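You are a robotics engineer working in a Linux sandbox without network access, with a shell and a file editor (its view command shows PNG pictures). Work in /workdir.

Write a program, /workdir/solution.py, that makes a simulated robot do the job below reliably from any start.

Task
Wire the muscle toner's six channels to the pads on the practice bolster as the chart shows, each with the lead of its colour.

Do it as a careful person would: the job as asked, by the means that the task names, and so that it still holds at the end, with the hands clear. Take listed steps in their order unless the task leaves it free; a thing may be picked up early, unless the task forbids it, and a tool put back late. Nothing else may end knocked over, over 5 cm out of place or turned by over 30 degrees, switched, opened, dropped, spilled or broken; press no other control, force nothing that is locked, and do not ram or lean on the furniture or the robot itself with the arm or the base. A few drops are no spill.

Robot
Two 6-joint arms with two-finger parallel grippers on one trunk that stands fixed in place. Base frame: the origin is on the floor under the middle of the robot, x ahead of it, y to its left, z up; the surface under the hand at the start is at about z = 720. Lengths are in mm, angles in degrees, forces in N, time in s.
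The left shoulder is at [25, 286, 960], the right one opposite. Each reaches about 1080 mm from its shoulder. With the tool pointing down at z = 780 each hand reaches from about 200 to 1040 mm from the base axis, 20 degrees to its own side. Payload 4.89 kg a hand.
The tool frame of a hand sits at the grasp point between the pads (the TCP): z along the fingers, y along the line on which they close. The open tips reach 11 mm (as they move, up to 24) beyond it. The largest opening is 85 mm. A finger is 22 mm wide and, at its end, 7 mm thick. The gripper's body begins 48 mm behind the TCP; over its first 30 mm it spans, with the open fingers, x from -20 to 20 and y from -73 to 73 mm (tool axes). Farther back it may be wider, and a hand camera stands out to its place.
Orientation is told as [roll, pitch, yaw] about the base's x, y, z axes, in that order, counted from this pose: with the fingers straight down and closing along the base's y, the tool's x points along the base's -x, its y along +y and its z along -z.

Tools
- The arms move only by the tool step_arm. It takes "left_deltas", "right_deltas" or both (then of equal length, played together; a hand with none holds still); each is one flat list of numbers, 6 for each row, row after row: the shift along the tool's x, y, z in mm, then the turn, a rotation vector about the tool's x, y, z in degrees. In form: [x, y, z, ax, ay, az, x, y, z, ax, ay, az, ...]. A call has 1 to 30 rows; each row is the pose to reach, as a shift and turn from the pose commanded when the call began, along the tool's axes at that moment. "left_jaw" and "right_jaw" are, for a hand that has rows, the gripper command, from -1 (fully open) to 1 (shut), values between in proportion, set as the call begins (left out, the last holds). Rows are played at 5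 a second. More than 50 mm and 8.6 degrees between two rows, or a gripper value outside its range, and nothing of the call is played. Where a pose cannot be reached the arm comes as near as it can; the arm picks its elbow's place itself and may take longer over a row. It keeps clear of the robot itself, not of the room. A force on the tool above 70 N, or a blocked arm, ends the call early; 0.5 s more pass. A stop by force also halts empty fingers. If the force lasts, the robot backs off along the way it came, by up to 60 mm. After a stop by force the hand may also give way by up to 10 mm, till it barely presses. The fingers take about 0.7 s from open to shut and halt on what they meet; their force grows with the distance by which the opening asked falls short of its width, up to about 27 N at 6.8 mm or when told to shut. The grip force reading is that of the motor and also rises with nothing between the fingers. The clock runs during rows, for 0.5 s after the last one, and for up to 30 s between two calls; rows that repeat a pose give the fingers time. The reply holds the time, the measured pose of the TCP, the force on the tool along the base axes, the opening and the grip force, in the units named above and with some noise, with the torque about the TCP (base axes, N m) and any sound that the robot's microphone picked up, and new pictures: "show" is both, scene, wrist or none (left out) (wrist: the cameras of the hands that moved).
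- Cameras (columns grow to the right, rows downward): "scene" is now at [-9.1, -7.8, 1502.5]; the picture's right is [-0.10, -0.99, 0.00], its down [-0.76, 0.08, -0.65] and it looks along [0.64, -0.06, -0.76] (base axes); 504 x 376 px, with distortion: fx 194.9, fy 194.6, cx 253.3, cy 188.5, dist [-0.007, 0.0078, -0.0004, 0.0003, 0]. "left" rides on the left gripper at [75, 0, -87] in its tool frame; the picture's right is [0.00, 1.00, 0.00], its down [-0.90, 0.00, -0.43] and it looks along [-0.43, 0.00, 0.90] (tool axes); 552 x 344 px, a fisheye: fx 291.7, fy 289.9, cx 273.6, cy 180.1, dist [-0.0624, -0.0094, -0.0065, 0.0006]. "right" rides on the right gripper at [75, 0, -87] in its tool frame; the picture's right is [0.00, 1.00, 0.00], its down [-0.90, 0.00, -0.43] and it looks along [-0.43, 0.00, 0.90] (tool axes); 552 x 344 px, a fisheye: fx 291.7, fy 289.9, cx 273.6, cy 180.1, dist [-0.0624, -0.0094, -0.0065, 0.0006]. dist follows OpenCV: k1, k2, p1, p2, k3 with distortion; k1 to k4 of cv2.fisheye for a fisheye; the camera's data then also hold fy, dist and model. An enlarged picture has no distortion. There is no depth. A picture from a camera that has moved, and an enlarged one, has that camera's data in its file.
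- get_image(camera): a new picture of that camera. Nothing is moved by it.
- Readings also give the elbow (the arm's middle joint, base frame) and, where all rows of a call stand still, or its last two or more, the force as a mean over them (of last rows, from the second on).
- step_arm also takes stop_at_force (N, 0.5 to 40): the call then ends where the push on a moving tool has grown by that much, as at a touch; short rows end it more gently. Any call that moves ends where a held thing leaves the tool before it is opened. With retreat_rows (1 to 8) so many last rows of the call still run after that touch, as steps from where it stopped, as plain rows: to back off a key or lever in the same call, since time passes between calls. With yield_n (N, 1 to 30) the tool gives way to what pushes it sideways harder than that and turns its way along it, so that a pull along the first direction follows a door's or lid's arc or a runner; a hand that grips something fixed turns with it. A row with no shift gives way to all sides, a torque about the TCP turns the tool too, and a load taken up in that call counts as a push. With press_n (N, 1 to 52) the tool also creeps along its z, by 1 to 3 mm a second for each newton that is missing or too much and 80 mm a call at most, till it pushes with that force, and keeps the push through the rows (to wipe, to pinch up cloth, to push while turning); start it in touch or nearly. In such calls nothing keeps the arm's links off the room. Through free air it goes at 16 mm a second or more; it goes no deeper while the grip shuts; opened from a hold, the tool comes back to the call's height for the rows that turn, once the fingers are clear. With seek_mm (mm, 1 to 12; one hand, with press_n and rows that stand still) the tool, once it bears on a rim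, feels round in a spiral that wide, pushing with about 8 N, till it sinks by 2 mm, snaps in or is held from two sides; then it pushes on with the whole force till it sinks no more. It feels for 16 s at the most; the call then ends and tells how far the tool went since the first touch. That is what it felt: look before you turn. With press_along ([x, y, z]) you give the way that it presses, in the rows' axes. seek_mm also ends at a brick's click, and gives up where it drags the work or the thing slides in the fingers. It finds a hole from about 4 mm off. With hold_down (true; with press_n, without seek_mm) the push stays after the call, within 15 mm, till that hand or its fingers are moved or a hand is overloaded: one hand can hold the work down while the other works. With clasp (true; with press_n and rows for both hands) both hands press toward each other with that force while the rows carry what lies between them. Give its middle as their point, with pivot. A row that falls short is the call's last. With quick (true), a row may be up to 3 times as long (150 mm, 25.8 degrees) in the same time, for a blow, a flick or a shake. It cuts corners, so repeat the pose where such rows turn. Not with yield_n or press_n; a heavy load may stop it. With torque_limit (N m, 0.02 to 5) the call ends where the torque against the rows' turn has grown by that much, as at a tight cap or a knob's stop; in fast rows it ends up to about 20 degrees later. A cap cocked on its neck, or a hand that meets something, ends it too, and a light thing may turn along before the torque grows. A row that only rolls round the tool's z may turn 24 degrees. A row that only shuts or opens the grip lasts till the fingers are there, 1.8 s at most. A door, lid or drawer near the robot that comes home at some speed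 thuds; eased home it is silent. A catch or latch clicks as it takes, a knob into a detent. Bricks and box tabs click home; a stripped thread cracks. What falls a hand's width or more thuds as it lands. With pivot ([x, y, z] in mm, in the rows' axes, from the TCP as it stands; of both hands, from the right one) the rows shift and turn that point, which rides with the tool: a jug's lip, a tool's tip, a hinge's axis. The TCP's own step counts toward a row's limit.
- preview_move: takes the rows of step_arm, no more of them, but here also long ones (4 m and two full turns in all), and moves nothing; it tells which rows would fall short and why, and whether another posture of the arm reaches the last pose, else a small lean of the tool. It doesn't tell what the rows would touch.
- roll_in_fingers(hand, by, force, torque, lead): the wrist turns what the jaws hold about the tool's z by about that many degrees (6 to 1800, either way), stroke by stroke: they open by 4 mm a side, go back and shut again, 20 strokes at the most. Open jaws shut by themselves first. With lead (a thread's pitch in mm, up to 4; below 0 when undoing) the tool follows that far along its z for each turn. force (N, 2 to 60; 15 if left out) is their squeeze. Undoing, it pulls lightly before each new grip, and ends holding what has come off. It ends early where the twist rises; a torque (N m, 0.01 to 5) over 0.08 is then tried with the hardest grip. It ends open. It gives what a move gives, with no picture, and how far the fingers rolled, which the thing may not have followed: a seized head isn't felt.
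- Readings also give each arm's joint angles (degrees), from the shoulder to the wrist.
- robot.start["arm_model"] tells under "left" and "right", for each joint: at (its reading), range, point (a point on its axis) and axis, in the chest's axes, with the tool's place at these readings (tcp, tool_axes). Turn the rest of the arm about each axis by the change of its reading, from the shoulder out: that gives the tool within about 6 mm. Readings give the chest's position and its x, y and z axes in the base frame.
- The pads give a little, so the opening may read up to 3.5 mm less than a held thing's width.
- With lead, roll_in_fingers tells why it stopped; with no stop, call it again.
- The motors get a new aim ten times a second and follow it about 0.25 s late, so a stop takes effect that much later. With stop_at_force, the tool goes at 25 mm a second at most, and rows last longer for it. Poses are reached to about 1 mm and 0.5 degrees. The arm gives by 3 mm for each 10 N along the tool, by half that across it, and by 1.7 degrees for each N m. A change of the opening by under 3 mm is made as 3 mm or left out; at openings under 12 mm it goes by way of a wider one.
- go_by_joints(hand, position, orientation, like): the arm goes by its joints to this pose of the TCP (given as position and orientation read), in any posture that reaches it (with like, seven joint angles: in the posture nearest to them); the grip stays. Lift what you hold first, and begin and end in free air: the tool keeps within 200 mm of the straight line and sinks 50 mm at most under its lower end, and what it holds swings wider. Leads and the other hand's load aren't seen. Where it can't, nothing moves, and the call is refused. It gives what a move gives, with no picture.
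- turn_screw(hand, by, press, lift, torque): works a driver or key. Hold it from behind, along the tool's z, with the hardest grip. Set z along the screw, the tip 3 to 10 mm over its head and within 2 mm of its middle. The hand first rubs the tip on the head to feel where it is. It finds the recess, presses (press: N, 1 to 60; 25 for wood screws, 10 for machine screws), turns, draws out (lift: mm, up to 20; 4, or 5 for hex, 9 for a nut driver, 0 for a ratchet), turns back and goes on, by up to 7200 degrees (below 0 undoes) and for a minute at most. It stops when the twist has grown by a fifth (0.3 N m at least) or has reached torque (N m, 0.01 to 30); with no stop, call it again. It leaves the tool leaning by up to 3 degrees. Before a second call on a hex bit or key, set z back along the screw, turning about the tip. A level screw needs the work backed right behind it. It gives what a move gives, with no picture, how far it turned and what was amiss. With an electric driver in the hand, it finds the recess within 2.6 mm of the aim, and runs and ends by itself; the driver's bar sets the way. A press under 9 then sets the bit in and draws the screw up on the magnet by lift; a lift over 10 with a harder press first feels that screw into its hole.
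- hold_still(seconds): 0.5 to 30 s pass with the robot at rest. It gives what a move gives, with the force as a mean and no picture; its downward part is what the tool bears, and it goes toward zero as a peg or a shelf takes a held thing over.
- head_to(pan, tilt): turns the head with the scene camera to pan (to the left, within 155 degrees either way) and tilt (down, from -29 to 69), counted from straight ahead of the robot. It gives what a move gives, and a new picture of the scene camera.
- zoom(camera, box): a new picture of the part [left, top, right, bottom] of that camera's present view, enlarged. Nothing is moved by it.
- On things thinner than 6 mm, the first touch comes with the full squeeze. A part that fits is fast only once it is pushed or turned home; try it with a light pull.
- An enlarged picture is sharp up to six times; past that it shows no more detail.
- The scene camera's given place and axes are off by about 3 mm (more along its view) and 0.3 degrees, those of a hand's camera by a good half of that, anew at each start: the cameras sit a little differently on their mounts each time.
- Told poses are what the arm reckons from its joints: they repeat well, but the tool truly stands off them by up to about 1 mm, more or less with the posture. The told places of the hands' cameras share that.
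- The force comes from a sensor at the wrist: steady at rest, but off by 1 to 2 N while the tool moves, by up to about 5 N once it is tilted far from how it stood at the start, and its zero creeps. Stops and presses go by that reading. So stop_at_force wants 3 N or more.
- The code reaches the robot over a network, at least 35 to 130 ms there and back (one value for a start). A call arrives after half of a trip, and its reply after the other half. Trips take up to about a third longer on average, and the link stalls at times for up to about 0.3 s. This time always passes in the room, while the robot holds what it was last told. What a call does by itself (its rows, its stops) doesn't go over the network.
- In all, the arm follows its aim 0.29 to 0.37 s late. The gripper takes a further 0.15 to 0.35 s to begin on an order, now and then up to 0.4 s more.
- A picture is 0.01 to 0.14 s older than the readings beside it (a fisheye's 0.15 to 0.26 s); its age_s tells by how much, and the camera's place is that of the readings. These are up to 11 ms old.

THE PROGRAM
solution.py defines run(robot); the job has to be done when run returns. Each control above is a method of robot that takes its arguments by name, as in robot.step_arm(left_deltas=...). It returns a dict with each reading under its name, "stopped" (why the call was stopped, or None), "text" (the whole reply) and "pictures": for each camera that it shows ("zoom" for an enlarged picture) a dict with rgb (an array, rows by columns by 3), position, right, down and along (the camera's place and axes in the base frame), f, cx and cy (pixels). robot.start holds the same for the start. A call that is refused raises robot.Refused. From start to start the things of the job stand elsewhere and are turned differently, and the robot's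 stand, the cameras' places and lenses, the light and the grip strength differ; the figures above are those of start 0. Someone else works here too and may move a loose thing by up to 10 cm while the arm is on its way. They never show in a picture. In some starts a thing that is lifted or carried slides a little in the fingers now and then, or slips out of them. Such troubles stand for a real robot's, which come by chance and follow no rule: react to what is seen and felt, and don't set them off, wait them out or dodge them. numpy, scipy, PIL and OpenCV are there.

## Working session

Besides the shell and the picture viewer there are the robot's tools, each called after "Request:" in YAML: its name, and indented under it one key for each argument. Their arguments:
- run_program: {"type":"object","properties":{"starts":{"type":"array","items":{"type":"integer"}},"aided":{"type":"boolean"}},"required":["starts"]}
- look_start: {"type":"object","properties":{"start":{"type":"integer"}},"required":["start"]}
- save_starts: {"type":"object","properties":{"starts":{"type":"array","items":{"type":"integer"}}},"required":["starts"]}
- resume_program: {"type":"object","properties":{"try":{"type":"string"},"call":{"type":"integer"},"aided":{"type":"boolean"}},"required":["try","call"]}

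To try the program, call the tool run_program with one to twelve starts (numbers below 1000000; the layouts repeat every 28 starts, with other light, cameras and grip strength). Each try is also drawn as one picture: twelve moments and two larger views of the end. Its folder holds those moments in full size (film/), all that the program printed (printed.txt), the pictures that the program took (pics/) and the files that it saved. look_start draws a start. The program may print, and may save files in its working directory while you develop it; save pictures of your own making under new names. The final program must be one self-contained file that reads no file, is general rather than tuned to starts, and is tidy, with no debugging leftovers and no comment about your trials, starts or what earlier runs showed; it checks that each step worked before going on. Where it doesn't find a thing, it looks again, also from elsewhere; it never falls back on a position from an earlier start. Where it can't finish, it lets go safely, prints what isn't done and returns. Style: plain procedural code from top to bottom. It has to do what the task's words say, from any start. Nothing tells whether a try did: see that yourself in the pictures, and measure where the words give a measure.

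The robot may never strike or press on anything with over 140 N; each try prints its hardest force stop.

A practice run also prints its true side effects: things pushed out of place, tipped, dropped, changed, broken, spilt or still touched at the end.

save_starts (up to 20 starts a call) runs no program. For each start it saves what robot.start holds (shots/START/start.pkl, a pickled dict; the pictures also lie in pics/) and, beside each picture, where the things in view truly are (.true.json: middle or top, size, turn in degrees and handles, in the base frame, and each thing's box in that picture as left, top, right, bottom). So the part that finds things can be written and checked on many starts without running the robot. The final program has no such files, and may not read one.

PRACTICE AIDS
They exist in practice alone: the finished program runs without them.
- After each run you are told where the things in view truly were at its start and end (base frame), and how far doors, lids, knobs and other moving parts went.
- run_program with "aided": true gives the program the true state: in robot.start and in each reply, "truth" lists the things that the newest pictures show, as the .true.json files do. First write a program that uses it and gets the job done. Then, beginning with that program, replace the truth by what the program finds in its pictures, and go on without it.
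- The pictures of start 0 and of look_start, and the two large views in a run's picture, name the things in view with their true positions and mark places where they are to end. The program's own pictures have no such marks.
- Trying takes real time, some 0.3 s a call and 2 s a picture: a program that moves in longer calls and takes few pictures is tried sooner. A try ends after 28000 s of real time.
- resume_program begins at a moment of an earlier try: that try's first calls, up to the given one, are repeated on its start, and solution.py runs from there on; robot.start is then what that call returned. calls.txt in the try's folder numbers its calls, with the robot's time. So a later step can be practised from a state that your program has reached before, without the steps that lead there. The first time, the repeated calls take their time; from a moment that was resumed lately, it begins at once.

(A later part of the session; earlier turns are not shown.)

```bash
cd /workdir/dev/src; cat c_find.py d_arm.py
```

```text
# ---------------------------------------------------------------- finding the toner and the bolster
# A device's frame has its origin on the table under the middle of its row of holes. Its coordinates are
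# (inward, along the row from the first hole to the last, up); a pose is (x, y, heading of inward).

def edge(start, end, dark_side, count):
    """Points on a straight edge of a device, each with the direction toward its darker side."""
    return [np.r_[point, dark_side] for point in np.linspace(start, end, count)]


def ring(middle, radius, outward):
    """Points on a circle of a device's front; outward is 1 where the outside is darker, else -1."""
    spokes = [np.array([0, np.cos(t), np.sin(t)]) for t in np.radians(np.arange(0, 360, 45))]
    return [np.r_[middle + radius * spoke, outward * spoke] for spoke in spokes]


def toner_model():
    holes = np.array([[0, 43 * (i - 2.5), 36] for i in range(6)])
    edges = [e for hole in holes for e in ring(hole, 12, 1)]
    edges += edge((0, -125, 68), (0, 125, 68), (0, 0, -1), 12)
    edges += edge((82, -52, 92), (82, 52, 92), (1, 0, 0), 6) + edge((132, -52, 92), (132, 52, 92), (-1, 0, 0), 6)
    edges += edge((148, -125, 92), (148, 125, 92), (1, 0, 0), 6)
    for side in (-1, 1):
        edges += edge((0, 135 * side, 24), (0, 135 * side, 60), (0, -side, 0), 4)
        edges += edge((90, 61.5 * side, 92), (124, 61.5 * side, 92), (0, -side, 0), 4)
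        edges += edge((15, 138 * side, 92), (130, 138 * side, 92), (0, side, 0), 4)
    return SimpleNamespace(name="toner", holes=holes, edges=np.array(edges), look=brightness, pose=None)


def bolster_model():
    holes = np.array([[0, 46 * (i - 2.5), 55.5] for i in range(6)])
    edges = edge((-20, -130, 0), (-20, 130, 0), (0.5, 0, 0.9), 12)
    for _, u, _ in holes:
        edges += edge((0, u - 11, 41), (0, u + 11, 41), (-0.5, 0, -0.9), 3)
        edges += edge((56, u - 10, 68), (56, u + 10, 68), (1, 0, 0), 2)
        for side in (-1, 1):
            edges += edge((0, u + 18 * side, 46), (0, u + 18 * side, 62), (0, side, 0), 2)
            edges += edge((12, u + 18 * side, 68), (42, u + 18 * side, 68), (0, side, 0), 2)
    for side in (-1, 1):
        edges += edge((-18, 143 * side, 12), (-6, 143 * side, 36), (0, -side, 0), 4)
    return SimpleNamespace(name="bolster", holes=holes, edges=np.array(edges), look=brightness, pose=None)


def on_chart(across, height):
    """A point of the chart's board, which leans back by 30 degrees."""
    return np.array([0.5 * height, across, 0.866 * height])


def chart_model():
    rows = 215.0 - 36 * np.arange(6)
    edges = edge(on_chart(-190, 0), on_chart(190, 0), on_chart(0, -1), 10)
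    for row in rows:
        for side in (-1, 1):
            edges += edge(on_chart(-70, row + 3.5 * side), on_chart(70, row + 3.5 * side), on_chart(0, -side), 3)
            edges += edge(on_chart(-112, row + 8 * side), on_chart(112, row + 8 * side), on_chart(0, -side), 2)
            edges += edge(on_chart(127 * side, row - 3), on_chart(127 * side, row + 3), on_chart(-side, 0), 2)
    return SimpleNamespace(name="chart", rows=rows, edges=np.array(edges), look=paleness, pose=None)


def mat_model():
    """The mat marks the table: the origin is the middle of its front edge."""
    edges = edge((0, -300, 0), (0, 300, 0), (-1, 0, 0), 16) + edge((390, 200, 0), (390, 300, 0), (1, 0, 0), 3)
    edges += edge((10, 310, 0), (380, 310, 0), (0, 1, 0), 12) + edge((10, -310, 0), (120, -310, 0), (0, -1, 0), 5)
    return SimpleNamespace(name="mat", edges=np.array(edges), pose=None)


def to_base(pose, points):
    """Base coordinates of a device's points, for one pose or a column of them."""
    pose, points = np.asarray(pose, float), np.asarray(points, float)
    origin = pose * [1, 1, 0] + TABLE * UP
    return (origin + points[..., :1] * unit(pose[..., 2]) + points[..., 1:2] * unit(pose[..., 2] - 90)
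            + points[..., 2:] * UP)


def edge_scores(pic, image, device, poses, gap):
    """How much of the device's light and dark edges the picture shows, for each of the poses."""
    pixel = length(to_base(poses.mean(0), np.zeros(3)) - pic["position"]) / pic["f"]
    known = np.isfinite(image).astype(np.float32)
    blur = max(0.6, 0.6 * gap / pixel)
    smooth = cv2.GaussianBlur(np.nan_to_num(image), (0, 0), blur) / (cv2.GaussianBlur(known, (0, 0), blur) + 1e-6)
    smooth[known == 0] = np.nan
    points, shift = device.edges[:, :3], device.edges[:, 3:] * gap
    scores = []
    for some in np.array_split(poses[:, None], len(poses) // 2000 + 1):
        light, dark = (sample(pic, smooth, to_base(some, points + s * shift), np.nan) for s in (-1, 1))
        contrast = np.tanh(2 * (light - dark))
        scores.append(np.nansum(contrast, 1) / (np.isfinite(contrast).sum(1) + 0.2 * len(points)))
    return np.concatenate(scores)


def poses_around(pose, spans, steps):
    ticks = [np.arange(-(span // step), span // step + 1) * step for span, step in zip(spans, steps)]
    return np.stack(np.meshgrid(*ticks), -1).reshape(-1, 3) + pose


def fit_device(pic, image, device, guess, spans, step):
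    """The best pose of a device within spans (x, y, heading) of a guess, and its score."""
    poses = poses_around(guess, spans, (step, step, 0.6 * step))
    order = np.argsort(-edge_scores(pic, image, device, poses, 0.8 * step))
    seeds = []
    for pose in poses[order[:300]]:
        if len(seeds) < 6 and all(length(pose - seed) > 3 * step for seed in seeds):
            seeds.append(pose)
    fits = []
    for pose in seeds:
        for fine in (step / 2, step / 4, step / 8, step / 16):
            poses = poses_around(pose, (3 * fine, 3 * fine, 1.5 * fine), (fine, fine, fine / 2))
            poses = np.clip(poses, np.subtract(guess, spans), np.add(guess, spans))
            scores = edge_scores(pic, image, device, poses, max(1.5, 1.2 * fine))
            pose = poses[scores.argmax()]
        fits.append((scores.max(), pose))
    score, pose = max(fits, key=lambda fit: fit[0])
    return pose, score


# ---------------------------------------------------------------- finding plugs

def plug_pattern(heading, view, step):
    """A plug's outline as seen along view, drawn on the level plane of its axis: + inside, - round it."""
    half = int(40 / step)
    around = np.radians(np.arange(0, 360, 20))[:, None]
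    circle = np.cos(around) * unit(heading + 90) + np.sin(around) * UP

    def draw(*parts):
        mask = np.zeros((2 * half + 1, 2 * half + 1), np.uint8)
        for part in parts:
            points = np.vstack([at * unit(heading) + radius * circle for at, radius in part])
            flat = (points[:, :2] - points[:, 2:] * view[:2] / view[2]) / step + half
            cv2.fillConvexPoly(mask, cv2.convexHull(np.round(flat * 16).astype(np.int32)), 1, shift=4)
        return mask.astype(np.float32)

    r = RADIUS - step / 2
    body = draw([(BARREL - step / 2, r), (-BARREL, r)], [(-BARREL, r - 1.5), (-TIP, r - 3.3)])
    rim = draw([(BARREL + 4, r + 3), (-TIP, r + 3)]) * (1 - np.maximum(body, draw([(0, 3), (-TIP - 6, 3)])))
    ahead = draw([(BARREL + 2, r), (TIP, r)]) * (1 - draw([(0, r), (BARREL + 2, r)]))
    return body / body.sum() - rim / rim.sum() - 0.4 * ahead / ahead.sum()


def find_plugs(pic, mask, middle, size, step, height=TABLE + RADIUS):
    """Plugs of the mask's colour that lie within a square of the table, best first."""
    points = grid(np.r_[middle[:2], height], (1, 0, 0), (0, 1, 0), size + 80, size + 80, step)
    top = sample(pic, mask, points)
    half = int(40 / step)
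    thick = cv2.blur(top, (int(9 / step), int(9 / step)))[half:-half, half:-half] > 0.55
    found = []
    for x, y, w, h, _ in cv2.connectedComponentsWithStats(cv2.dilate(thick.astype(np.uint8), None, iterations=2))[2][1:]:
        crop = top[y:y + h + 2 * half, x:x + w + 2 * half]
        view = points[y + half + h // 2, x + half + w // 2] - pic["position"]
        headings = np.arange(-180.0, 180.0, 4.0)
        scores = np.array([cv2.matchTemplate(crop, plug_pattern(a, view, step), cv2.TM_CCORR) for a in headings])
        best = scores.max(0)
        for row, column in np.argwhere((best == cv2.dilate(best, np.ones((7, 7)))) & (best > 0.4)):
            found.append(SimpleNamespace(place=points[y + half + row, x + half + column].copy(),
                                         heading=headings[scores[:, row, column].argmax()], score=best[row, column]))
    plugs = []
    for plug in sorted(found, key=lambda plug: -plug.score):
        if all(abs((plug.place - other.place) @ unit(other.heading)) > 30
               or abs((plug.place - other.place) @ unit(other.heading + 90)) > 9 for other in plugs):
            plugs.append(plug)
    return plugs


def find_cord(pic, masks, colour, middle, size):
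    """Straight stretches of a lead's cord within a square of the table that have room for a finger on either side."""
    points = grid(np.r_[middle[:2], TABLE + RADIUS], (1, 0, 0), (0, 1, 0), size, size, 1.5)
    own, every = (sample(pic, mask, points) for mask in (masks[colour], sum(masks.values())))
    window, headings, scores = grid(np.zeros(3), (1, 0, 0), (0, 1, 0), 48, 48, 1.5), np.arange(0.0, 180.0, 10.0), []
    for heading in headings:
        near, aside = abs(window @ unit(heading)) < 16, abs(window @ unit(heading + 90))
        line, prints = np.float32(near & (aside < 1.6)), np.float32(near & (aside > 6) & (aside < 14))
        scores.append(cv2.filter2D(own, -1, line / line.sum()) - 4 * cv2.filter2D(every, -1, prints / prints.sum()))
    best, fitting = np.max(scores, 0), headings[np.argmax(scores, 0)]
    return [SimpleNamespace(colour=colour, place=points[row, column].copy(), heading=fitting[row, column])
            for row, column in np.argwhere((best == cv2.dilate(best, np.ones((15, 15)))) & (best > 0.5))]


# ---------------------------------------------------------------- reading the chart

def letter_shape(pic, pose, middle, down):
    """The dark letter round a point of a device, cut out and scaled to a square; None if there is none."""
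    patch = sample(pic, brightness(pic), to_base(pose, grid(middle, (0, 1, 0), down, 42, 46, 0.5)))
    low, high = np.percentile(patch, [5, 75])
    ink = np.clip((high - patch) / max(high - low, 0.1), 0, 1)
    _, labels, stats, centres = cv2.connectedComponentsWithStats((ink > 0.45).astype(np.uint8))
    near = [i for i in range(1, len(stats)) if stats[i, 4] > 150 and length(centres[i] - (42, 46)) < 20]
    if not near:
        return None
    x, y, w, h, _ = stats[max(near, key=lambda i: stats[i, 4])]
    shape = cv2.GaussianBlur(cv2.resize(ink[y:y + h, x:x + w], (24, 24)), (0, 0), 1.2).ravel()
    return (shape - shape.mean()) / length(shape - shape.mean())


def read_chart(chart_pic, chart, pad_pic, bolster):
    """For each colour the number of its socket and of its pad (from 0), or None if the reading is unsure."""
    masks = colour_masks(chart_pic)
    bars = to_base(chart.pose, np.array([np.linspace(on_chart(-120, row), on_chart(120, row), 40) for row in chart.rows]))
    tints = np.array([sample(chart_pic, masks[colour], bars).mean(1) for colour in LEADS])
    wanted = [letter_shape(chart_pic, chart.pose, on_chart(152, row + 3.5), on_chart(0, -1)) for row in chart.rows]
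    printed = [letter_shape(pad_pic, bolster.pose, hole + (27, 0, 13), (-1, 0, 0)) for hole in bolster.holes]
    if any(shape is None for shape in wanted + printed):
        return None
    likeness = np.array(wanted) @ np.array(printed).T
    sockets = linear_sum_assignment(-tints)[1]
    pads = linear_sum_assignment(-likeness)[1]
    note('likeness', 10 * likeness[range(6), pads], 10 * tints[range(6), sockets])  #D
    if tints[range(6), sockets].min() < 0.3 or likeness[range(6), pads].min() < 0.6:
        return None
    return {colour: (socket, pads[socket]) for colour, socket in zip(LEADS, sockets)}


# ---------------------------------------------------------------- moving the arms
# A stance is a position of the TCP with the tool's axes (the columns of a matrix), both in the base frame.

def call(tool, **arguments):
    reply = getattr(job.robot, tool)(**arguments)
    if "left_position" in reply:
        job.now = reply
    job.snapped = job.snapped or "snap" in "".join(line for line in reply["text"].splitlines() if line.startswith("heard"))
    snapshot()  #D
    return reply


def stance_of(hand):
    turn = Rotation.from_euler("xyz", job.now[hand + "_orientation"], degrees=True)
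    return np.array(job.now[hand + "_position"], float), turn.as_matrix() @ DOWN


def force_on(hand):
    return np.array(job.now[hand + "_wrist_force"], float)


def opening(hand):
    return job.now[hand + "_gripper_width"]


def tool_axes(heading, lean=(0, 0, 0)):
    """Axes of a hand that stands upright across a plug of this heading and is then leant by a rotation vector."""
    turn = Rotation.from_rotvec(lean, degrees=True) * Rotation.from_euler("z", heading, degrees=True)
    return turn.as_matrix() @ DOWN


def lean_and_heading(axes):
    side = np.cross(-UP, axes[:, 2])
    lean = side / max(length(side), 1e-9) * np.degrees(np.arctan2(length(side), -axes[2, 2]))
    upright = Rotation.from_rotvec(-lean, degrees=True).as_matrix() @ axes
    return np.r_[lean, heading_of(-upright[:, 0])]


def arm_model(hand):
    start = job.robot.start
    model, chest, turn = start["arm_model"][hand], np.array(start["chest position"]), np.array(start["chest axes"])
    at, limits, point, axis = (np.array(model[key], float)[JOINTS] for key in ("at", "range", "point", "axis"))
    return SimpleNamespace(at=at, limits=limits, point=point @ turn + chest, axis=axis @ turn / length(axis)[:, None],
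                           tcp=np.array(model["tcp"]) @ turn + chest, axes=(np.array(model["tool_axes"]) @ turn).T)


def solve_arm(hand, position, axes):
    """Joint angles for a stance, or None where it is out of reach."""
    arm = job.arms[hand]
    angles = arm.at.copy()
    for _ in range(40):
        turns = Rotation.from_rotvec(arm.axis * (angles - arm.at)[:, None], degrees=True).as_matrix()
        turn, shift, points, hinges = np.eye(3), np.zeros(3), [], []
        for point, axis, own in zip(arm.point, arm.axis, turns):
            points.append(turn @ point + shift)
            hinges.append(turn @ axis)
            shift, turn = shift + turn @ (point - own @ point), turn @ own
        tcp, tool = turn @ arm.tcp + shift, turn @ arm.axes
        error = np.r_[position - tcp, 200 * np.cross(tool[:, 2], axes[:, 2])]
        if length(error) < 0.5:
            angles[5] = wrap(angles[5] + Rotation.from_matrix(axes @ tool.T).as_rotvec(degrees=True) @ hinges[5])
            return angles
        slope = np.hstack([np.cross(hinges, tcp - np.array(points)), 200 * np.array(hinges)])[:5]
        change = np.degrees(np.linalg.solve(slope @ slope.T + 100 * np.eye(5), slope @ error))
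        angles[:5] = np.clip(angles[:5] + change * min(1, 20 / abs(change).max()), *arm.limits[:5].T)
    return None


def reaches(hand, position, axes, bend=22):
    """Whether the arm gets to a stance with its elbow still bent."""
    angles = solve_arm(hand, position, axes)
    return angles is not None and angles[2] > bend


def wrist_turn(hand, position, axes):
    """The axes nearest to these that the last joint's stops allow, and the turn of the hand's heading to them."""
    angles = solve_arm(hand, position, axes)
    if angles is None:
        raise Trouble(f"the {hand} hand cannot reach a place")
    arm, now = job.arms[hand], job.now[hand + "_joint angles"][6]
    wanted = angles[5] + np.array([-360, 0, 360])
    allowed = np.clip(wanted, *(arm.limits[5] + [3, -3]))
    best = np.argmin(abs(allowed - now) + abs(allowed - wanted) * (6 if job.held[hand] else 20))
    sense = np.sign(arm.axis[5, 2])
    roll = Rotation.from_euler("z", sense * (wanted - allowed)[best], degrees=True).as_matrix()
    return axes @ roll, sense * (allowed[best] - now)


def course(hand, position, axes):
    """Start and end (position, lean, heading) of a straight move, turning the way that the last joint allows."""
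    here, now = stance_of(hand)
    axes, turn = wrist_turn(hand, position, axes)
    start, end = np.r_[here, lean_and_heading(now)], np.r_[position, lean_and_heading(axes)]
    end[6] = start[6] + turn + wrap(end[6] - start[6] - turn)
    return start, end


def jaw_order(width):
    return 1 - 2 * width / 85


def move(goals, step=45.0, rest=1, jaws=None, gently=False, **options):
    """Take hands (a dict of stances) straight to their goals together; False if something stopped them."""
    courses = {hand: course(hand, *goal) for hand, goal in goals.items()}
    count = max(max(length((b - a)[:3]) / step, length((b - a)[3:]) / 8, 1) for a, b in courses.values())
    shares = np.linspace(0, 1, int(np.ceil(count * (1.6 if gently else 1))) + 1)[1:]
    if gently:
        shares = (1 - np.cos(np.pi * shares)) / 2
    orders = {hand + "_jaw": jaw_order(width) for hand, width in (jaws or {}).items()}
    for part in np.array_split(shares, (len(shares) - 1) // 27 + 1):
        for hand, (start, end) in courses.items():
            here, now = stance_of(hand)
            ways = start + (end - start) * np.r_[part, [1.0] * rest * int(part[-1] == 1)][:, None]
            turns = Rotation.from_matrix([now.T @ tool_axes(way[6], way[3:6]) for way in ways]).as_rotvec(degrees=True)
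            orders[hand + "_deltas"] = np.hstack([(ways[:, :3] - here) @ now, turns]).ravel().tolist()
        call("step_arm", **orders, **options)
        if job.now["stopped"]:
            break
    for hand, goal in goals.items():  #D
        note("  move", hand, goal[0].round(), "off", stance_of(hand)[0] - goal[0], np.round(job.now[hand + "_orientation"]), "F", force_on(hand), "w", opening(hand), "j7", job.now[hand + "_joint angles"][6], extra())  #D
    return not job.now["stopped"]


def travel(goals, **options):
    """Move through free air, and make sure that the hands got there."""
    free = move(goals, **options)
    if not free or any(length(stance_of(hand)[0] - goal[0]) > 15 for hand, goal in goals.items()):
        raise Trouble("a hand was held up on its way")


def shift(hand, by, rows=1, rest=1, **options):
    """Shift the pose that a hand was last told, and with it any push that it exerts; False if a force stopped it."""
    row = np.r_[np.asarray(by, float) @ stance_of(hand)[1], 0, 0, 0]
    shares = np.r_[np.arange(1, rows + 1) / rows, [1.0] * rest]
    call("step_arm", **{hand + "_deltas": (shares[:, None] * row).ravel().tolist()}, **options)
    note("  shift", hand, by, "at", stance_of(hand)[0], "F", force_on(hand), "w", opening(hand), extra())  #D
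    return not job.now["stopped"]


def set_jaws(hand, width):
    shift(hand, np.zeros(3), rest=3, **{hand + "_jaw": jaw_order(width)})


def picture(camera):
    return call("get_image", camera=camera)["pictures"][camera]


def enlarged(camera, view, points):
    """An enlarged picture of the part of a camera's present view that holds these points."""
    pixels = project(view, np.asarray(points, float))
    size = np.array(view["rgb"].shape[1::-1], float)
    shape = size / size[0] if camera == "scene" else np.ones(2)
    half = np.minimum((np.ptp(pixels, axis=0) / shape).max() * shape, size) / 2
    middle = np.clip((pixels.min(0) + pixels.max(0)) / 2, half, size - half)
    return call("zoom", camera=camera, box=np.r_[middle - half, middle + half].tolist())["pictures"]["zoom"]


def box_round(middle, half):
    return middle + half * np.array([[1, 0, 0], [-1, 0, 0], [0, 1, 0], [0, -1, 0]])
```

```bash
cd /workdir/dev/src; cat e_look.py f_pick.py
```

```text
# ---------------------------------------------------------------- looking round

def park(*hands):
    """Take empty hands up and out of the head camera's view of the table."""
    for hand in hands:
        position, axes = stance_of(hand)
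        if position[2] < TABLE + 130:
            shift(hand, -100 * axes[:, 2], rows=3, rest=0)
    goals = {hand: (np.array(PARKING[hand][0]), tool_axes(PARKING[hand][1])) for hand in hands}
    goals = {hand: goal for hand, goal in goals.items() if length(goal[0] - stance_of(hand)[0]) > 10}
    if goals:
        travel(goals, rest=0)


def locate(device, view, whole):
    """Find a device anywhere in the picture of the whole table, then closely; returns the close picture."""
    rough, _ = fit_device(whole, device.look(whole), device, np.r_[WORK_MIDDLE[:2], 0], (420, 550, 90), 11)
    middle = to_base(rough, device.edges[:, :3].mean(0))
    close = enlarged("scene", view, box_round(middle, 230 if device is job.chart else 190))
    device.pose, score = fit_device(close, device.look(close), device, rough, (70, 70, 12), 5)
    note("locate", device.name, rough, device.pose, score)  #D
    if score < 0.25:
        raise Trouble(f"the {device.name} is not in sight")
    return close


def survey():
    """Find the toner, the bolster, the chart and the mat, and read which lead goes where."""
    for pan, tilt in ((0, 50), (15, 42), (-15, 42)):
        view = call("head_to", pan=pan, tilt=tilt)["pictures"]["scene"]
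        whole = enlarged("scene", view, np.vstack([box_round(WORK_MIDDLE + z * UP, 520) for z in (0, 100)]))
        try:
            locate(job.toner, view, whole)
            pads = locate(job.bolster, view, whole)
            job.wiring = job.wiring or read_chart(locate(job.chart, view, whole), job.chart, pads, job.bolster)
        except Trouble:
            continue
        guess = np.r_[to_base(job.bolster.pose, (-160, -135, 0))[:2], job.bolster.pose[2]]
        job.mat.pose, score = fit_device(whole, greenness(whole), job.mat, guess, (150, 150, 20), 8)
        note("mat", job.mat.pose, score, job.wiring)  #D
        if job.wiring and score > 0.12:
            return
    raise Trouble("the toner, the bolster, the chart and the mat could not all be made out")


def to_device(device, points):
    away = points - to_base(device.pose, np.zeros(3))
    return np.stack([away @ unit(device.pose[2]), away @ unit(device.pose[2] - 90), away[..., 2]], -1)


def room_round(points):
    """Distance from each point to the nearest of the toner, the bolster and the chart's board."""
    def from_box(local, low, high):
        return length(np.maximum(np.maximum(low - local, local - high), 0))

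    board = to_device(job.chart, points) @ np.array([[0.866, 0, -0.5], on_chart(1, 0), on_chart(0, 1)]).T
    bolster = to_device(job.bolster, points)
    return np.min([from_box(to_device(job.toner, points), (0, -139, 0), (149, 139, 92)),
                   from_box(bolster, (-16, -157, 0), (72, 157, 42)), from_box(bolster, (0, -133, 0), (56, 133, 69)),
                   from_box(board, (-3, -210, 0), (3, 210, 300))], 0)


def room_to_edge(points):
    """How far each point lies inside the table's front and right edges."""
    local = to_device(job.mat, points)
    return np.minimum(local[..., 0] - TABLE_FRONT, TABLE_RIGHT - local[..., 1])


def hole_of(device, colour):
    return device.holes[job.wiring[colour][device is job.bolster]]


def seat(device, colour, back=0.0, up=0.0):
    """The place of a lead's plug when it is home in a device, or that far before and above it."""
    return to_base(device.pose, hole_of(device, colour) + (-BARREL - back, 0, up))


def seated_in(colour):
    return [device for device in (job.toner, job.bolster) if (colour, device.name) in job.seated]


def lead_masks(pic):
    """The colour masks without what is no lead: the room, the chart's print, things behind the toner, broad patches."""
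    def patch(device, middle, down, width, height):
        return outline(pic, to_base(device.pose, grid(np.asarray(middle), (0, 1, 0), down, width, height, 20)))

    masks = colour_masks(pic)
    other = (~patch(job.mat, (400, -20, 0), (1, 0, 0), 1400, 1000) | patch(job.toner, (300, -265, 50), (1, 0, 0), 800, 600)
             | patch(job.chart, on_chart(0, 125), on_chart(0, 1), 360, 220))
    broad = np.ones((int(22 * pixels_per_mm(pic)),) * 2)
    for mask in masks.values():
        mask[other | (cv2.dilate(cv2.morphologyEx(mask, cv2.MORPH_OPEN, broad), broad) > 0)] = 0
    return masks


def loose_plugs(pic, masks, colour, middle, size, step):
    """A lead's plugs that lie on the table, best first."""
    plugs = []
    for plug in find_plugs(pic, masks[colour], middle, size, step):
        sight = np.asarray(pic["position"]) - plug.place
        line = plug.place + np.arange(0, 300, 4)[:, None] * sight / sight[2]
        seated = any(length(line - seat(device, colour)).min() < 22 for device in seated_in(colour))
        if plug.score > 0.5 and not seated and room_round(line).min() > 0 and room_to_edge(plug.place) > -10:
            plug.colour = colour
            plugs.append(plug)
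    return plugs


def table_picture():
    """One large picture of the work, put together from enlarged parts of the head camera's view."""
    view = picture("scene")
    parts = [((300, 60, 0), 700), ((110, -260, 0), 250), ((110, 90, 0), 250), ((120, 440, 0), 240), ((480, 450, 0), 290)]
    tiles = [enlarged("scene", view, box_round(to_base(job.mat.pose, middle), half)) for middle, half in parts]
    pic = {key: tiles[0][key] for key in ("position", "right", "down", "along")}
    scale = 1100 / tiles[0]["f"]
    height, width = (scale * np.array(tiles[0]["rgb"].shape[:2])).astype(int)
    pic.update(f=1100.0, cx=scale * tiles[0]["cx"], cy=scale * tiles[0]["cy"], rgb=np.zeros((height, width, 3), np.uint8))
    for tile in tiles:
        ratio = pic["f"] / tile["f"]
        warp = np.array([[ratio, 0, pic["cx"] - ratio * tile["cx"]], [0, ratio, pic["cy"] - ratio * tile["cy"]]])
        part = cv2.warpAffine(tile["rgb"], warp, (width, height), borderMode=cv2.BORDER_REPLICATE)
        inside = cv2.warpAffine(np.ones(tile["rgb"].shape[:2], np.uint8), warp, (width, height), flags=cv2.INTER_NEAREST) > 0
        gain = 1.0 if tile is tiles[0] else np.median(pic["rgb"][inside][::9] / (part[inside][::9] + 0.01), 0)
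        pic["rgb"][inside] = np.clip(part[inside] * gain, 0, 255)
    return pic


def fit_again(pic, device, hidden, reach=110):
    """Find a device near its last place in a picture, of which some pixels are hidden; False if it is not there."""
    image = device.look(pic)
    image[hidden > 0] = np.nan
    pose, score = fit_device(pic, image, device, device.pose, (reach, reach, 12), 5)
    note("fit", device.name, pose, "by", pose - device.pose, "score", score)  #D
    if score > 0.15:
        device.pose = pose
    return score > 0.15


def seat_shows(device, colour):
    """How much of a plug's barrel is seen at its seat."""
    barrel = grid(seat(device, colour, 2), unit(device.pose[2]), unit(device.pose[2] + 90), 20, 8, 1.0)
    return sample(job.view, job.masks[colour], barrel).mean()


def look_over_table():
    """Bring the places of the devices, the leads and the loose plugs up to date."""
    job.view = pic = table_picture()
    leads = cv2.dilate(sum(lead_masks(pic).values()), None)
    if not all([fit_again(pic, device, leads) for device in (job.toner, job.bolster, job.chart)]):
        survey()
        job.view = pic = table_picture()
    job.masks = lead_masks(pic)
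    note("seats", [10 * seat_shows(getattr(job, name), colour) for colour, name in job.seated])  #D
    job.seated = {(colour, name) for colour, name in job.seated if seat_shows(getattr(job, name), colour) > 0.1}
    middle = to_base(job.mat.pose, (300, 60, 0))
    job.plugs = [plug for colour in LEADS
                 for plug in loose_plugs(pic, job.masks, colour, middle, 1300, 1.2)[:2 - len(seated_in(colour))]]
    keep_view()  #D


def pieces(colour):
    """The pieces into which a lead's picture is cut by the cords that lie across it."""
    others = cv2.dilate(sum(core_of(mask) for name, mask in job.masks.items() if name != colour), None, iterations=2)
    _, labels = cv2.connectedComponents(cv2.dilate(job.masks[colour].astype(np.uint8), np.ones((2, 2))))
    sizes = np.bincount(labels.ravel(), (core_of(job.masks[colour]) * (others == 0)).ravel())
    return [np.float32(labels == i) for i in np.flatnonzero(sizes > 40)]


def overlaps():
    """For each loose lead, the areas that its loop shares with those of the other loose leads."""
    points = grid(to_base(job.mat.pose, (350, 300, 2)), (1, 0, 0), (0, 1, 0), 1000, 1000, 2.0)
    loops = {}
    for colour in LEADS:
        cord = sample(job.view, sum(pieces(colour), 0 * job.masks[colour]), points) > 0.3
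        loops[colour] = (distance_from(distance_from(cord, 2.0) > 80, 2.0) > 78) & (not seated_in(colour))
    return {colour: {other: 4 * (loops[colour] & loops[other]).sum() for other in LEADS if other != colour} for colour in LEADS}


def keep_view():  #D
    import pickle  #D
    im = job.view["rgb"][:, :, ::-1]  #D
    with open("view_%03d.pkl" % CALLS[0], "wb") as f:  #D
        pickle.dump((dict(job.view, rgb=cv2.imencode(".png", im)[1]), [d.pose for d in (job.toner, job.bolster, job.chart, job.mat)], job.wiring, job.seated, [vars(p) for p in job.plugs]), f)  #D
def clear_spot(near, colour, tether=LEAD_LENGTH - 80):
    """A spot near a point where the left hand can take a plug that lies clear of other leads, devices and edges."""
    heading = job.mat.pose[2]
    points = grid(to_base(job.mat.pose, (130, 100, 0)), unit(heading - 90), unit(heading), 1000, 300, 2.0)
    others = sample(job.view, sum(mask for name, mask in job.masks.items() if name != colour), points)
    room = distance_from(cv2.blur(others, (3, 3)) > 0.3, 2.0)
    worth = (np.minimum(room, 55) + 2 * np.minimum(room_round(points), 85) + 2 * np.minimum(room_to_edge(points), 75)
             - length((points - near)[..., :2]) / 4
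             - 2 * np.maximum(length((points - job.arms["left"].point[0])[..., :2]) - 840, 0))
    worth -= 300 * (to_device(job.bolster, points)[..., :2] * (1, -1) > (-30, -220)).all(-1)
    for device in seated_in(colour):
        worth -= 3 * np.maximum(length(points - seat(device, colour)) - tether, 0)
    return points.reshape(-1, 3)[worth.argmax()]


# ---------------------------------------------------------------- picking up and carrying plugs

def grasp_stance(plug, along=-5.0):
    """The stance in which the fingertips stand on the table on either side of a plug, leant away from a near device."""
    tips = plug.place + along * unit(plug.heading) - RADIUS * UP
    leant = [tool_axes(plug.heading, lean * unit(plug.heading)) for lean in (0, 15, -15)]
    return max(((tips - FINGERTIP * axes[:, 2], axes) for axes in leant), key=lambda stance: min(hand_room(*stance), 0))


def hand_room(position, axes):
    return (room_round(position + HAND_SHAPE[:, :3] @ axes.T) - HAND_SHAPE[:, 3]).min()


def can_take(hand, plug):
    position, axes = grasp_stance(plug)
    return reaches(hand, position, axes, 15) and reaches(hand, position + 70 * UP, axes, 10) and hand_room(position, axes) > 0


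def clutter(pic, masks, plug, along=-5.0):
    """The share of the table under the two fingers that is taken up by cords."""
    leads = sum(masks.values())
    middle = plug.place + along * unit(plug.heading) - 3 * UP
    prints = [grid(middle + side * 13 * unit(plug.heading + 90), unit(plug.heading), unit(plug.heading + 90), 24, 7, 1.0)
              for side in (-1, 1)]
    return sample(pic, leads, np.vstack(prints)).mean()


def look_from_above(hand, thing):
    """Bring the hand over a plug or a stretch of cord; returns its camera's picture and the leads' masks in that."""
    over, axes = grasp_stance(thing, 15)
    over = over + 65 * UP
    if length((stance_of(hand)[0] - over)[:2]) > 80 and reaches(hand, over + 50 * UP, axes, 5):
        travel({hand: (over + 50 * UP, axes)}, rest=0, jaws={hand: 21})
    travel({hand: (over, axes)}, rest=2, jaws={hand: 21})
    pic = picture(hand)
    return pic, lead_masks(pic)


def look_closely(hand, plug):
    """Find a plug again with the hand's camera; also tells where along it to grip."""
    for _ in range(4):
        pic, masks = look_from_above(hand, plug)
        plugs = loose_plugs(pic, masks, plug.colour, plug.place, 300, 0.7)
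        note("close", plug.colour, *[np.r_[p.place[:2], p.heading, p.score * 10] for p in plugs])  #D
        if not plugs:
            break
        seen = max(plugs, key=lambda other: other.score - length(other.place - plug.place) / 120)
        if length(seen.place - plug.place) < 35 and abs(wrap(seen.heading - plug.heading)) < 30:
            note("clutter", [100 * clutter(pic, masks, seen, along) for along in (-11, -8, -5, -2, 1)])  #D
            return seen, min((-5, -2, -8, 1, -11), key=lambda along: clutter(pic, masks, seen, along) + abs(along + 5) / 400)
        plug = seen
        if not can_take(hand, plug):
            break
    raise Trouble(f"the {plug.colour} plug is not where it was")


def search(colour):
    """Look for a plug that the head's camera has missed, with the left hand's camera from several places."""
    for spot in ((110, -120), (110, 180), (330, 150), (250, 430)):
        position, axes = to_base(job.mat.pose, (*spot, 240)), tool_axes(job.mat.pose[2])
        if reaches("left", position, axes) and hand_room(position, axes) > 30:
            travel({"left": (position, axes)}, rest=2)
            pic = picture("left")
            plugs = loose_plugs(pic, lead_masks(pic), colour, position, 500, 1.0)
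            note("SEARCH", colour, *[np.r_[p.place[:2], p.heading, p.score * 10] for p in plugs])  #D
            if plugs:
                return plugs[0]
    return None


def pinch(hand, thing, along, thickness):
    """Take a plug or a cord as deep between the fingers as the table and the cords on it allow."""
    low, axes = grasp_stance(thing, along)
    touch = min(3.5 + 2 * job.failures[thing.colour], 9)
    travel({hand: (low + 20 * UP, axes)}, step=25)
    move({hand: (low + 5.5 * UP, axes)}, step=5, rest=0, stop_at_force=touch)
    set_jaws(hand, 16)
    shift(hand, (low[2] - 6 - stance_of(hand)[0][2]) * UP, rows=4, rest=0, stop_at_force=touch)
    raised = stance_of(hand)[0][2] - low[2]
    shift(hand, 1.5 * UP, rest=0)
    set_jaws(hand, 0)
    position, axes = stance_of(hand)
    lying = thing.place + max(np.clip(raised, -2, 2), raised - 2) * UP
    offset = axes.T @ (lying - position) * (1, 0, 1)
    note("PICK", hand, thing.colour, "along", along, "raised", raised, "width", opening(hand), "offset", offset)  #D
    if opening(hand) < thickness:
        raise Trouble(f"the {thing.colour} lead did not come between the fingers")
    job.held[hand] = SimpleNamespace(colour=thing.colour, heading=thing.heading, offset=offset, thickness=thickness)
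    carry(hand, (position + 30 * UP, axes), step=15, rest=0, stop_at_force=SNAG)


def pick(hand, plug):
    """Take a plug by its barrel; False if the grip has caught a cord as well."""
    pinch(hand, *look_closely(hand, plug), 10)
    return opening(hand) < 13.5


def carry(hand, stance, step=35.0, **options):
    """Move a hand that holds a lead, and make sure that it still holds it; if it is stopped, go back a little."""
    start = stance_of(hand)[0]
    free = move({hand: stance}, step=step, **options)
    if not free:
        back = start - stance_of(hand)[0]
        shift(hand, back * 20 / max(length(back), 20), rows=2, rest=3)
    check_grip(hand)
    if not free or length(stance_of(hand)[0] - stance[0]) > 15:
        raise Trouble(f"the {hand} hand was held up on its way")


def check_grip(hand):
    grip = job.held[hand]
    if opening(hand) < 0.8 * grip.thickness:
        job.held[hand] = None
        raise Trouble(f"the {grip.colour} lead has slipped out of the fingers")


def plug_place(hand):
    position, axes = stance_of(hand)
    return position + axes @ job.held[hand].offset


def holding(hand, place, heading, toward=None):
    """The stance that puts the held plug at a place, the fingers leant toward a heading as far as the reach demands."""
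    if toward is None:
        toward = heading_of(place - job.arms[hand].point[0])
    for lean in range(0, 81, 5):
        axes = tool_axes(heading, lean * unit(toward - 90))
        if reaches(hand, place - axes @ job.held[hand].offset, axes):
            return place - axes @ job.held[hand].offset, axes
    raise Trouble(f"the {hand} hand cannot reach a place")


def put_down(hand, spot, heading):
    """Lay the held plug on the table at a spot and leave it there."""
    here = plug_place(hand)
    height = 45 + 90 * (room_round(np.linspace(here, spot + 45 * UP, 30)).min() < 60)
    if here[2] < TABLE + height - 20:
        shift(hand, (TABLE + height - here[2]) * UP, rows=5, rest=0, stop_at_force=SNAG)
    carry(hand, holding(hand, spot + height * UP, heading), rest=0, stop_at_force=SNAG)
    carry(hand, holding(hand, spot + 22 * UP, heading))
    shift(hand, -20 * UP, rows=4, rest=0, stop_at_force=3.5)
    let_go(hand)


def let_go(hand):
    set_jaws(hand, 24)
    job.held[hand] = None
    shift(hand, -85 * stance_of(hand)[1][:, 2], rows=4, rest=0)


def pin_spot(pic, masks, other, middle, size):
    """Where a fingertip bears on another lead's cord alone, far from the held plug; None if there is no such place."""
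    points = grid(np.r_[middle[:2], TABLE + 3], (1, 0, 0), (0, 1, 0), size + 60, size + 60, 1.5)
    tops = {name: sample(pic, core_of(mask), points) for name, mask in masks.items()}
    clear = distance_from(tops[job.held["left"].colour] > 0.3, 1.5)
    level = distance_from(cv2.blur(sum(tops.values()), (7, 7)) > 0.7, 1.5)
    away = length((points - plug_place("left"))[..., :2])
    fit = ((tops[other] > 0.9) & (cv2.blur(tops[other], (17, 17)) > 0.09) & (clear > 14) & (level > 10) & (away > 170)
           & (length(points - middle) < size / 2) & (room_to_edge(points) > 5))
    worth = away + 10 * np.minimum(clear, 24) + 6 * np.minimum(level, 20)
    for place in points[fit][np.argsort(-worth[fit])][::5]:
        spot = SimpleNamespace(place=place + 3 * UP, heading=job.mat.pose[2] + 90)
        if can_take("right", spot) and hand_room(place + FINGERTIP * UP, tool_axes(spot.heading)) > 10:
            return spot
    return None


def pin_neighbour():
    """Keep the lead that is most entangled with the held one on the table, with the right fingertips on its cord."""
    shared = overlaps()[job.held["left"].colour]
    other = max(shared, key=shared.get)
    aim = shared[other] > 40 and pin_spot(job.view, job.masks, other, plug_place("left"), 1100)
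    note("PIN", other, *[f"{k}:{v}" for k, v in shared.items() if v], to_device(job.bolster, aim.place) if aim else None)  #D
    if aim:
        pic, masks = look_from_above("right", SimpleNamespace(place=aim.place + 25 * unit(aim.heading), heading=aim.heading))
        spot = pin_spot(pic, masks, other, aim.place, 110)
        note("PIN at", (spot.place - aim.place) if spot else None)  #D
        if spot:
            hold_down((spot.place + (FINGERTIP - 3) * UP, tool_axes(spot.heading)), PINNING_FORCE, 0)


def hoist(heading):
    """Draw the held lead up clear of the others, well inside the table's edge."""
    here = plug_place("left") * (1, 1, 0) + TABLE * UP
    here += max(to_device(job.mat, here)[1] - TABLE_RIGHT + 150, 0) * unit(job.mat.pose[2] + 90)
    for height, turned in ((120, job.held["left"].heading), (450, job.held["left"].heading), (LEAD_LENGTH + 10, heading)):
        carry("left", holding("left", here + height * UP, turned), rest=0, stop_at_force=SNAG)
        shot(height)  #D


def lay_out(colour):
    """Hoist the held lead, and trail it down along the front of the devices, toward the toner."""
    heading, socket = job.toner.pose[2] + 90, seat(job.toner, colour, 70)
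    far = to_device(job.bolster, socket - (LEAD_LENGTH + 30) * unit(heading))[1]
    spot = clear_spot(to_base(job.bolster.pose, (-80, min(far, 370), 0)), colour)
    note("lay", colour, "spot", to_device(job.bolster, spot))  #D
    pin_neighbour()
    shot("pin")  #D
    hoist(heading)
    along = unit(heading_of(socket - spot))
    carry("left", holding("left", spot + 50 * along + (LEAD_LENGTH - 10) * UP, heading), stop_at_force=SNAG)
    shot("over")  #D
    park("right")
    carry("left", holding("left", spot + 60 * along + (LEAD_LENGTH - 42) * UP, heading), step=1.5, rest=0)
    carry("left", holding("left", spot + 200 * along + (LEAD_LENGTH - 100) * UP, heading), step=15, rest=0)
    carry("left", holding("left", socket + 90 * UP, heading), step=30, rest=0)
def shot(tag): pass  #D


def draw_out(colour, plug):
    """Pinch a lead's cord near an end whose plug cannot be taken or seen, and lift that end over to a clear spot."""
    anchors = [seat(device, colour) for device in seated_in(colour)]
    holds = [hold for hold in find_cord(job.view, job.masks, colour, to_base(job.mat.pose, (300, 60, 0)), 1300)
             if can_take("left", hold) and room_round(hold.place) > 45 and room_to_edge(hold.place) > 10
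             and (plug is None or length(hold.place - plug.place) < 220)]
    if not holds:
        raise Trouble(f"the {colour} lead is not seen where it can be taken")
    holds.sort(key=lambda hold: abs(length(hold.place - plug.place) - 80) if plug
               else -sum(length(hold.place - anchor) for anchor in anchors))
    aim = holds[job.failures[colour] // 2 % min(len(holds), 3)]
    holds = [hold for hold in find_cord(*look_from_above("left", aim), colour, aim.place, 150)
             if abs(np.cos(np.radians(hold.heading - aim.heading))) > 0.75 and can_take("left", hold)]
    if not holds:
        raise Trouble(f"the {colour} cord is not where it was")
    hold = min(holds, key=lambda hold: length(hold.place - aim.place))
    hold.heading = aim.heading + wrap(2 * (hold.heading - aim.heading)) / 2
    pinch("left", hold, 0, 0.8)
    end = min(length(hold.place - plug.place) + 20, 200) if plug else 200
    tether = max([LEAD_LENGTH - 150 - 1.5 * end] + [length(hold.place - anchor) for anchor in anchors])
    spot = clear_spot(to_base(job.bolster.pose, (-80, 230, 0)), colour, tether)
    ways = unit(heading_of(seat(job.toner, colour) - spot) + np.array([0, 30, -30, 60, -60, 90, -90]))
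    trail = max(spot + 0.7 * end * ways, key=lambda place: min(room_round(place), room_to_edge(place) + 30, 50))
    note("DRAWOUT", colour, "end", end, "tether", tether, "hold", to_device(job.bolster, hold.place), "spot", to_device(job.bolster, spot))  #D
    aloft = max(end + 30, 120) * UP
    for place in (hold.place + 40 * ways[0] + aloft, spot + 0.2 * (trail - spot) + aloft, trail + 55 * UP):
        carry("left", holding("left", place, hold.heading), rest=0, stop_at_force=SNAG - 2)
    let_go("left")
```

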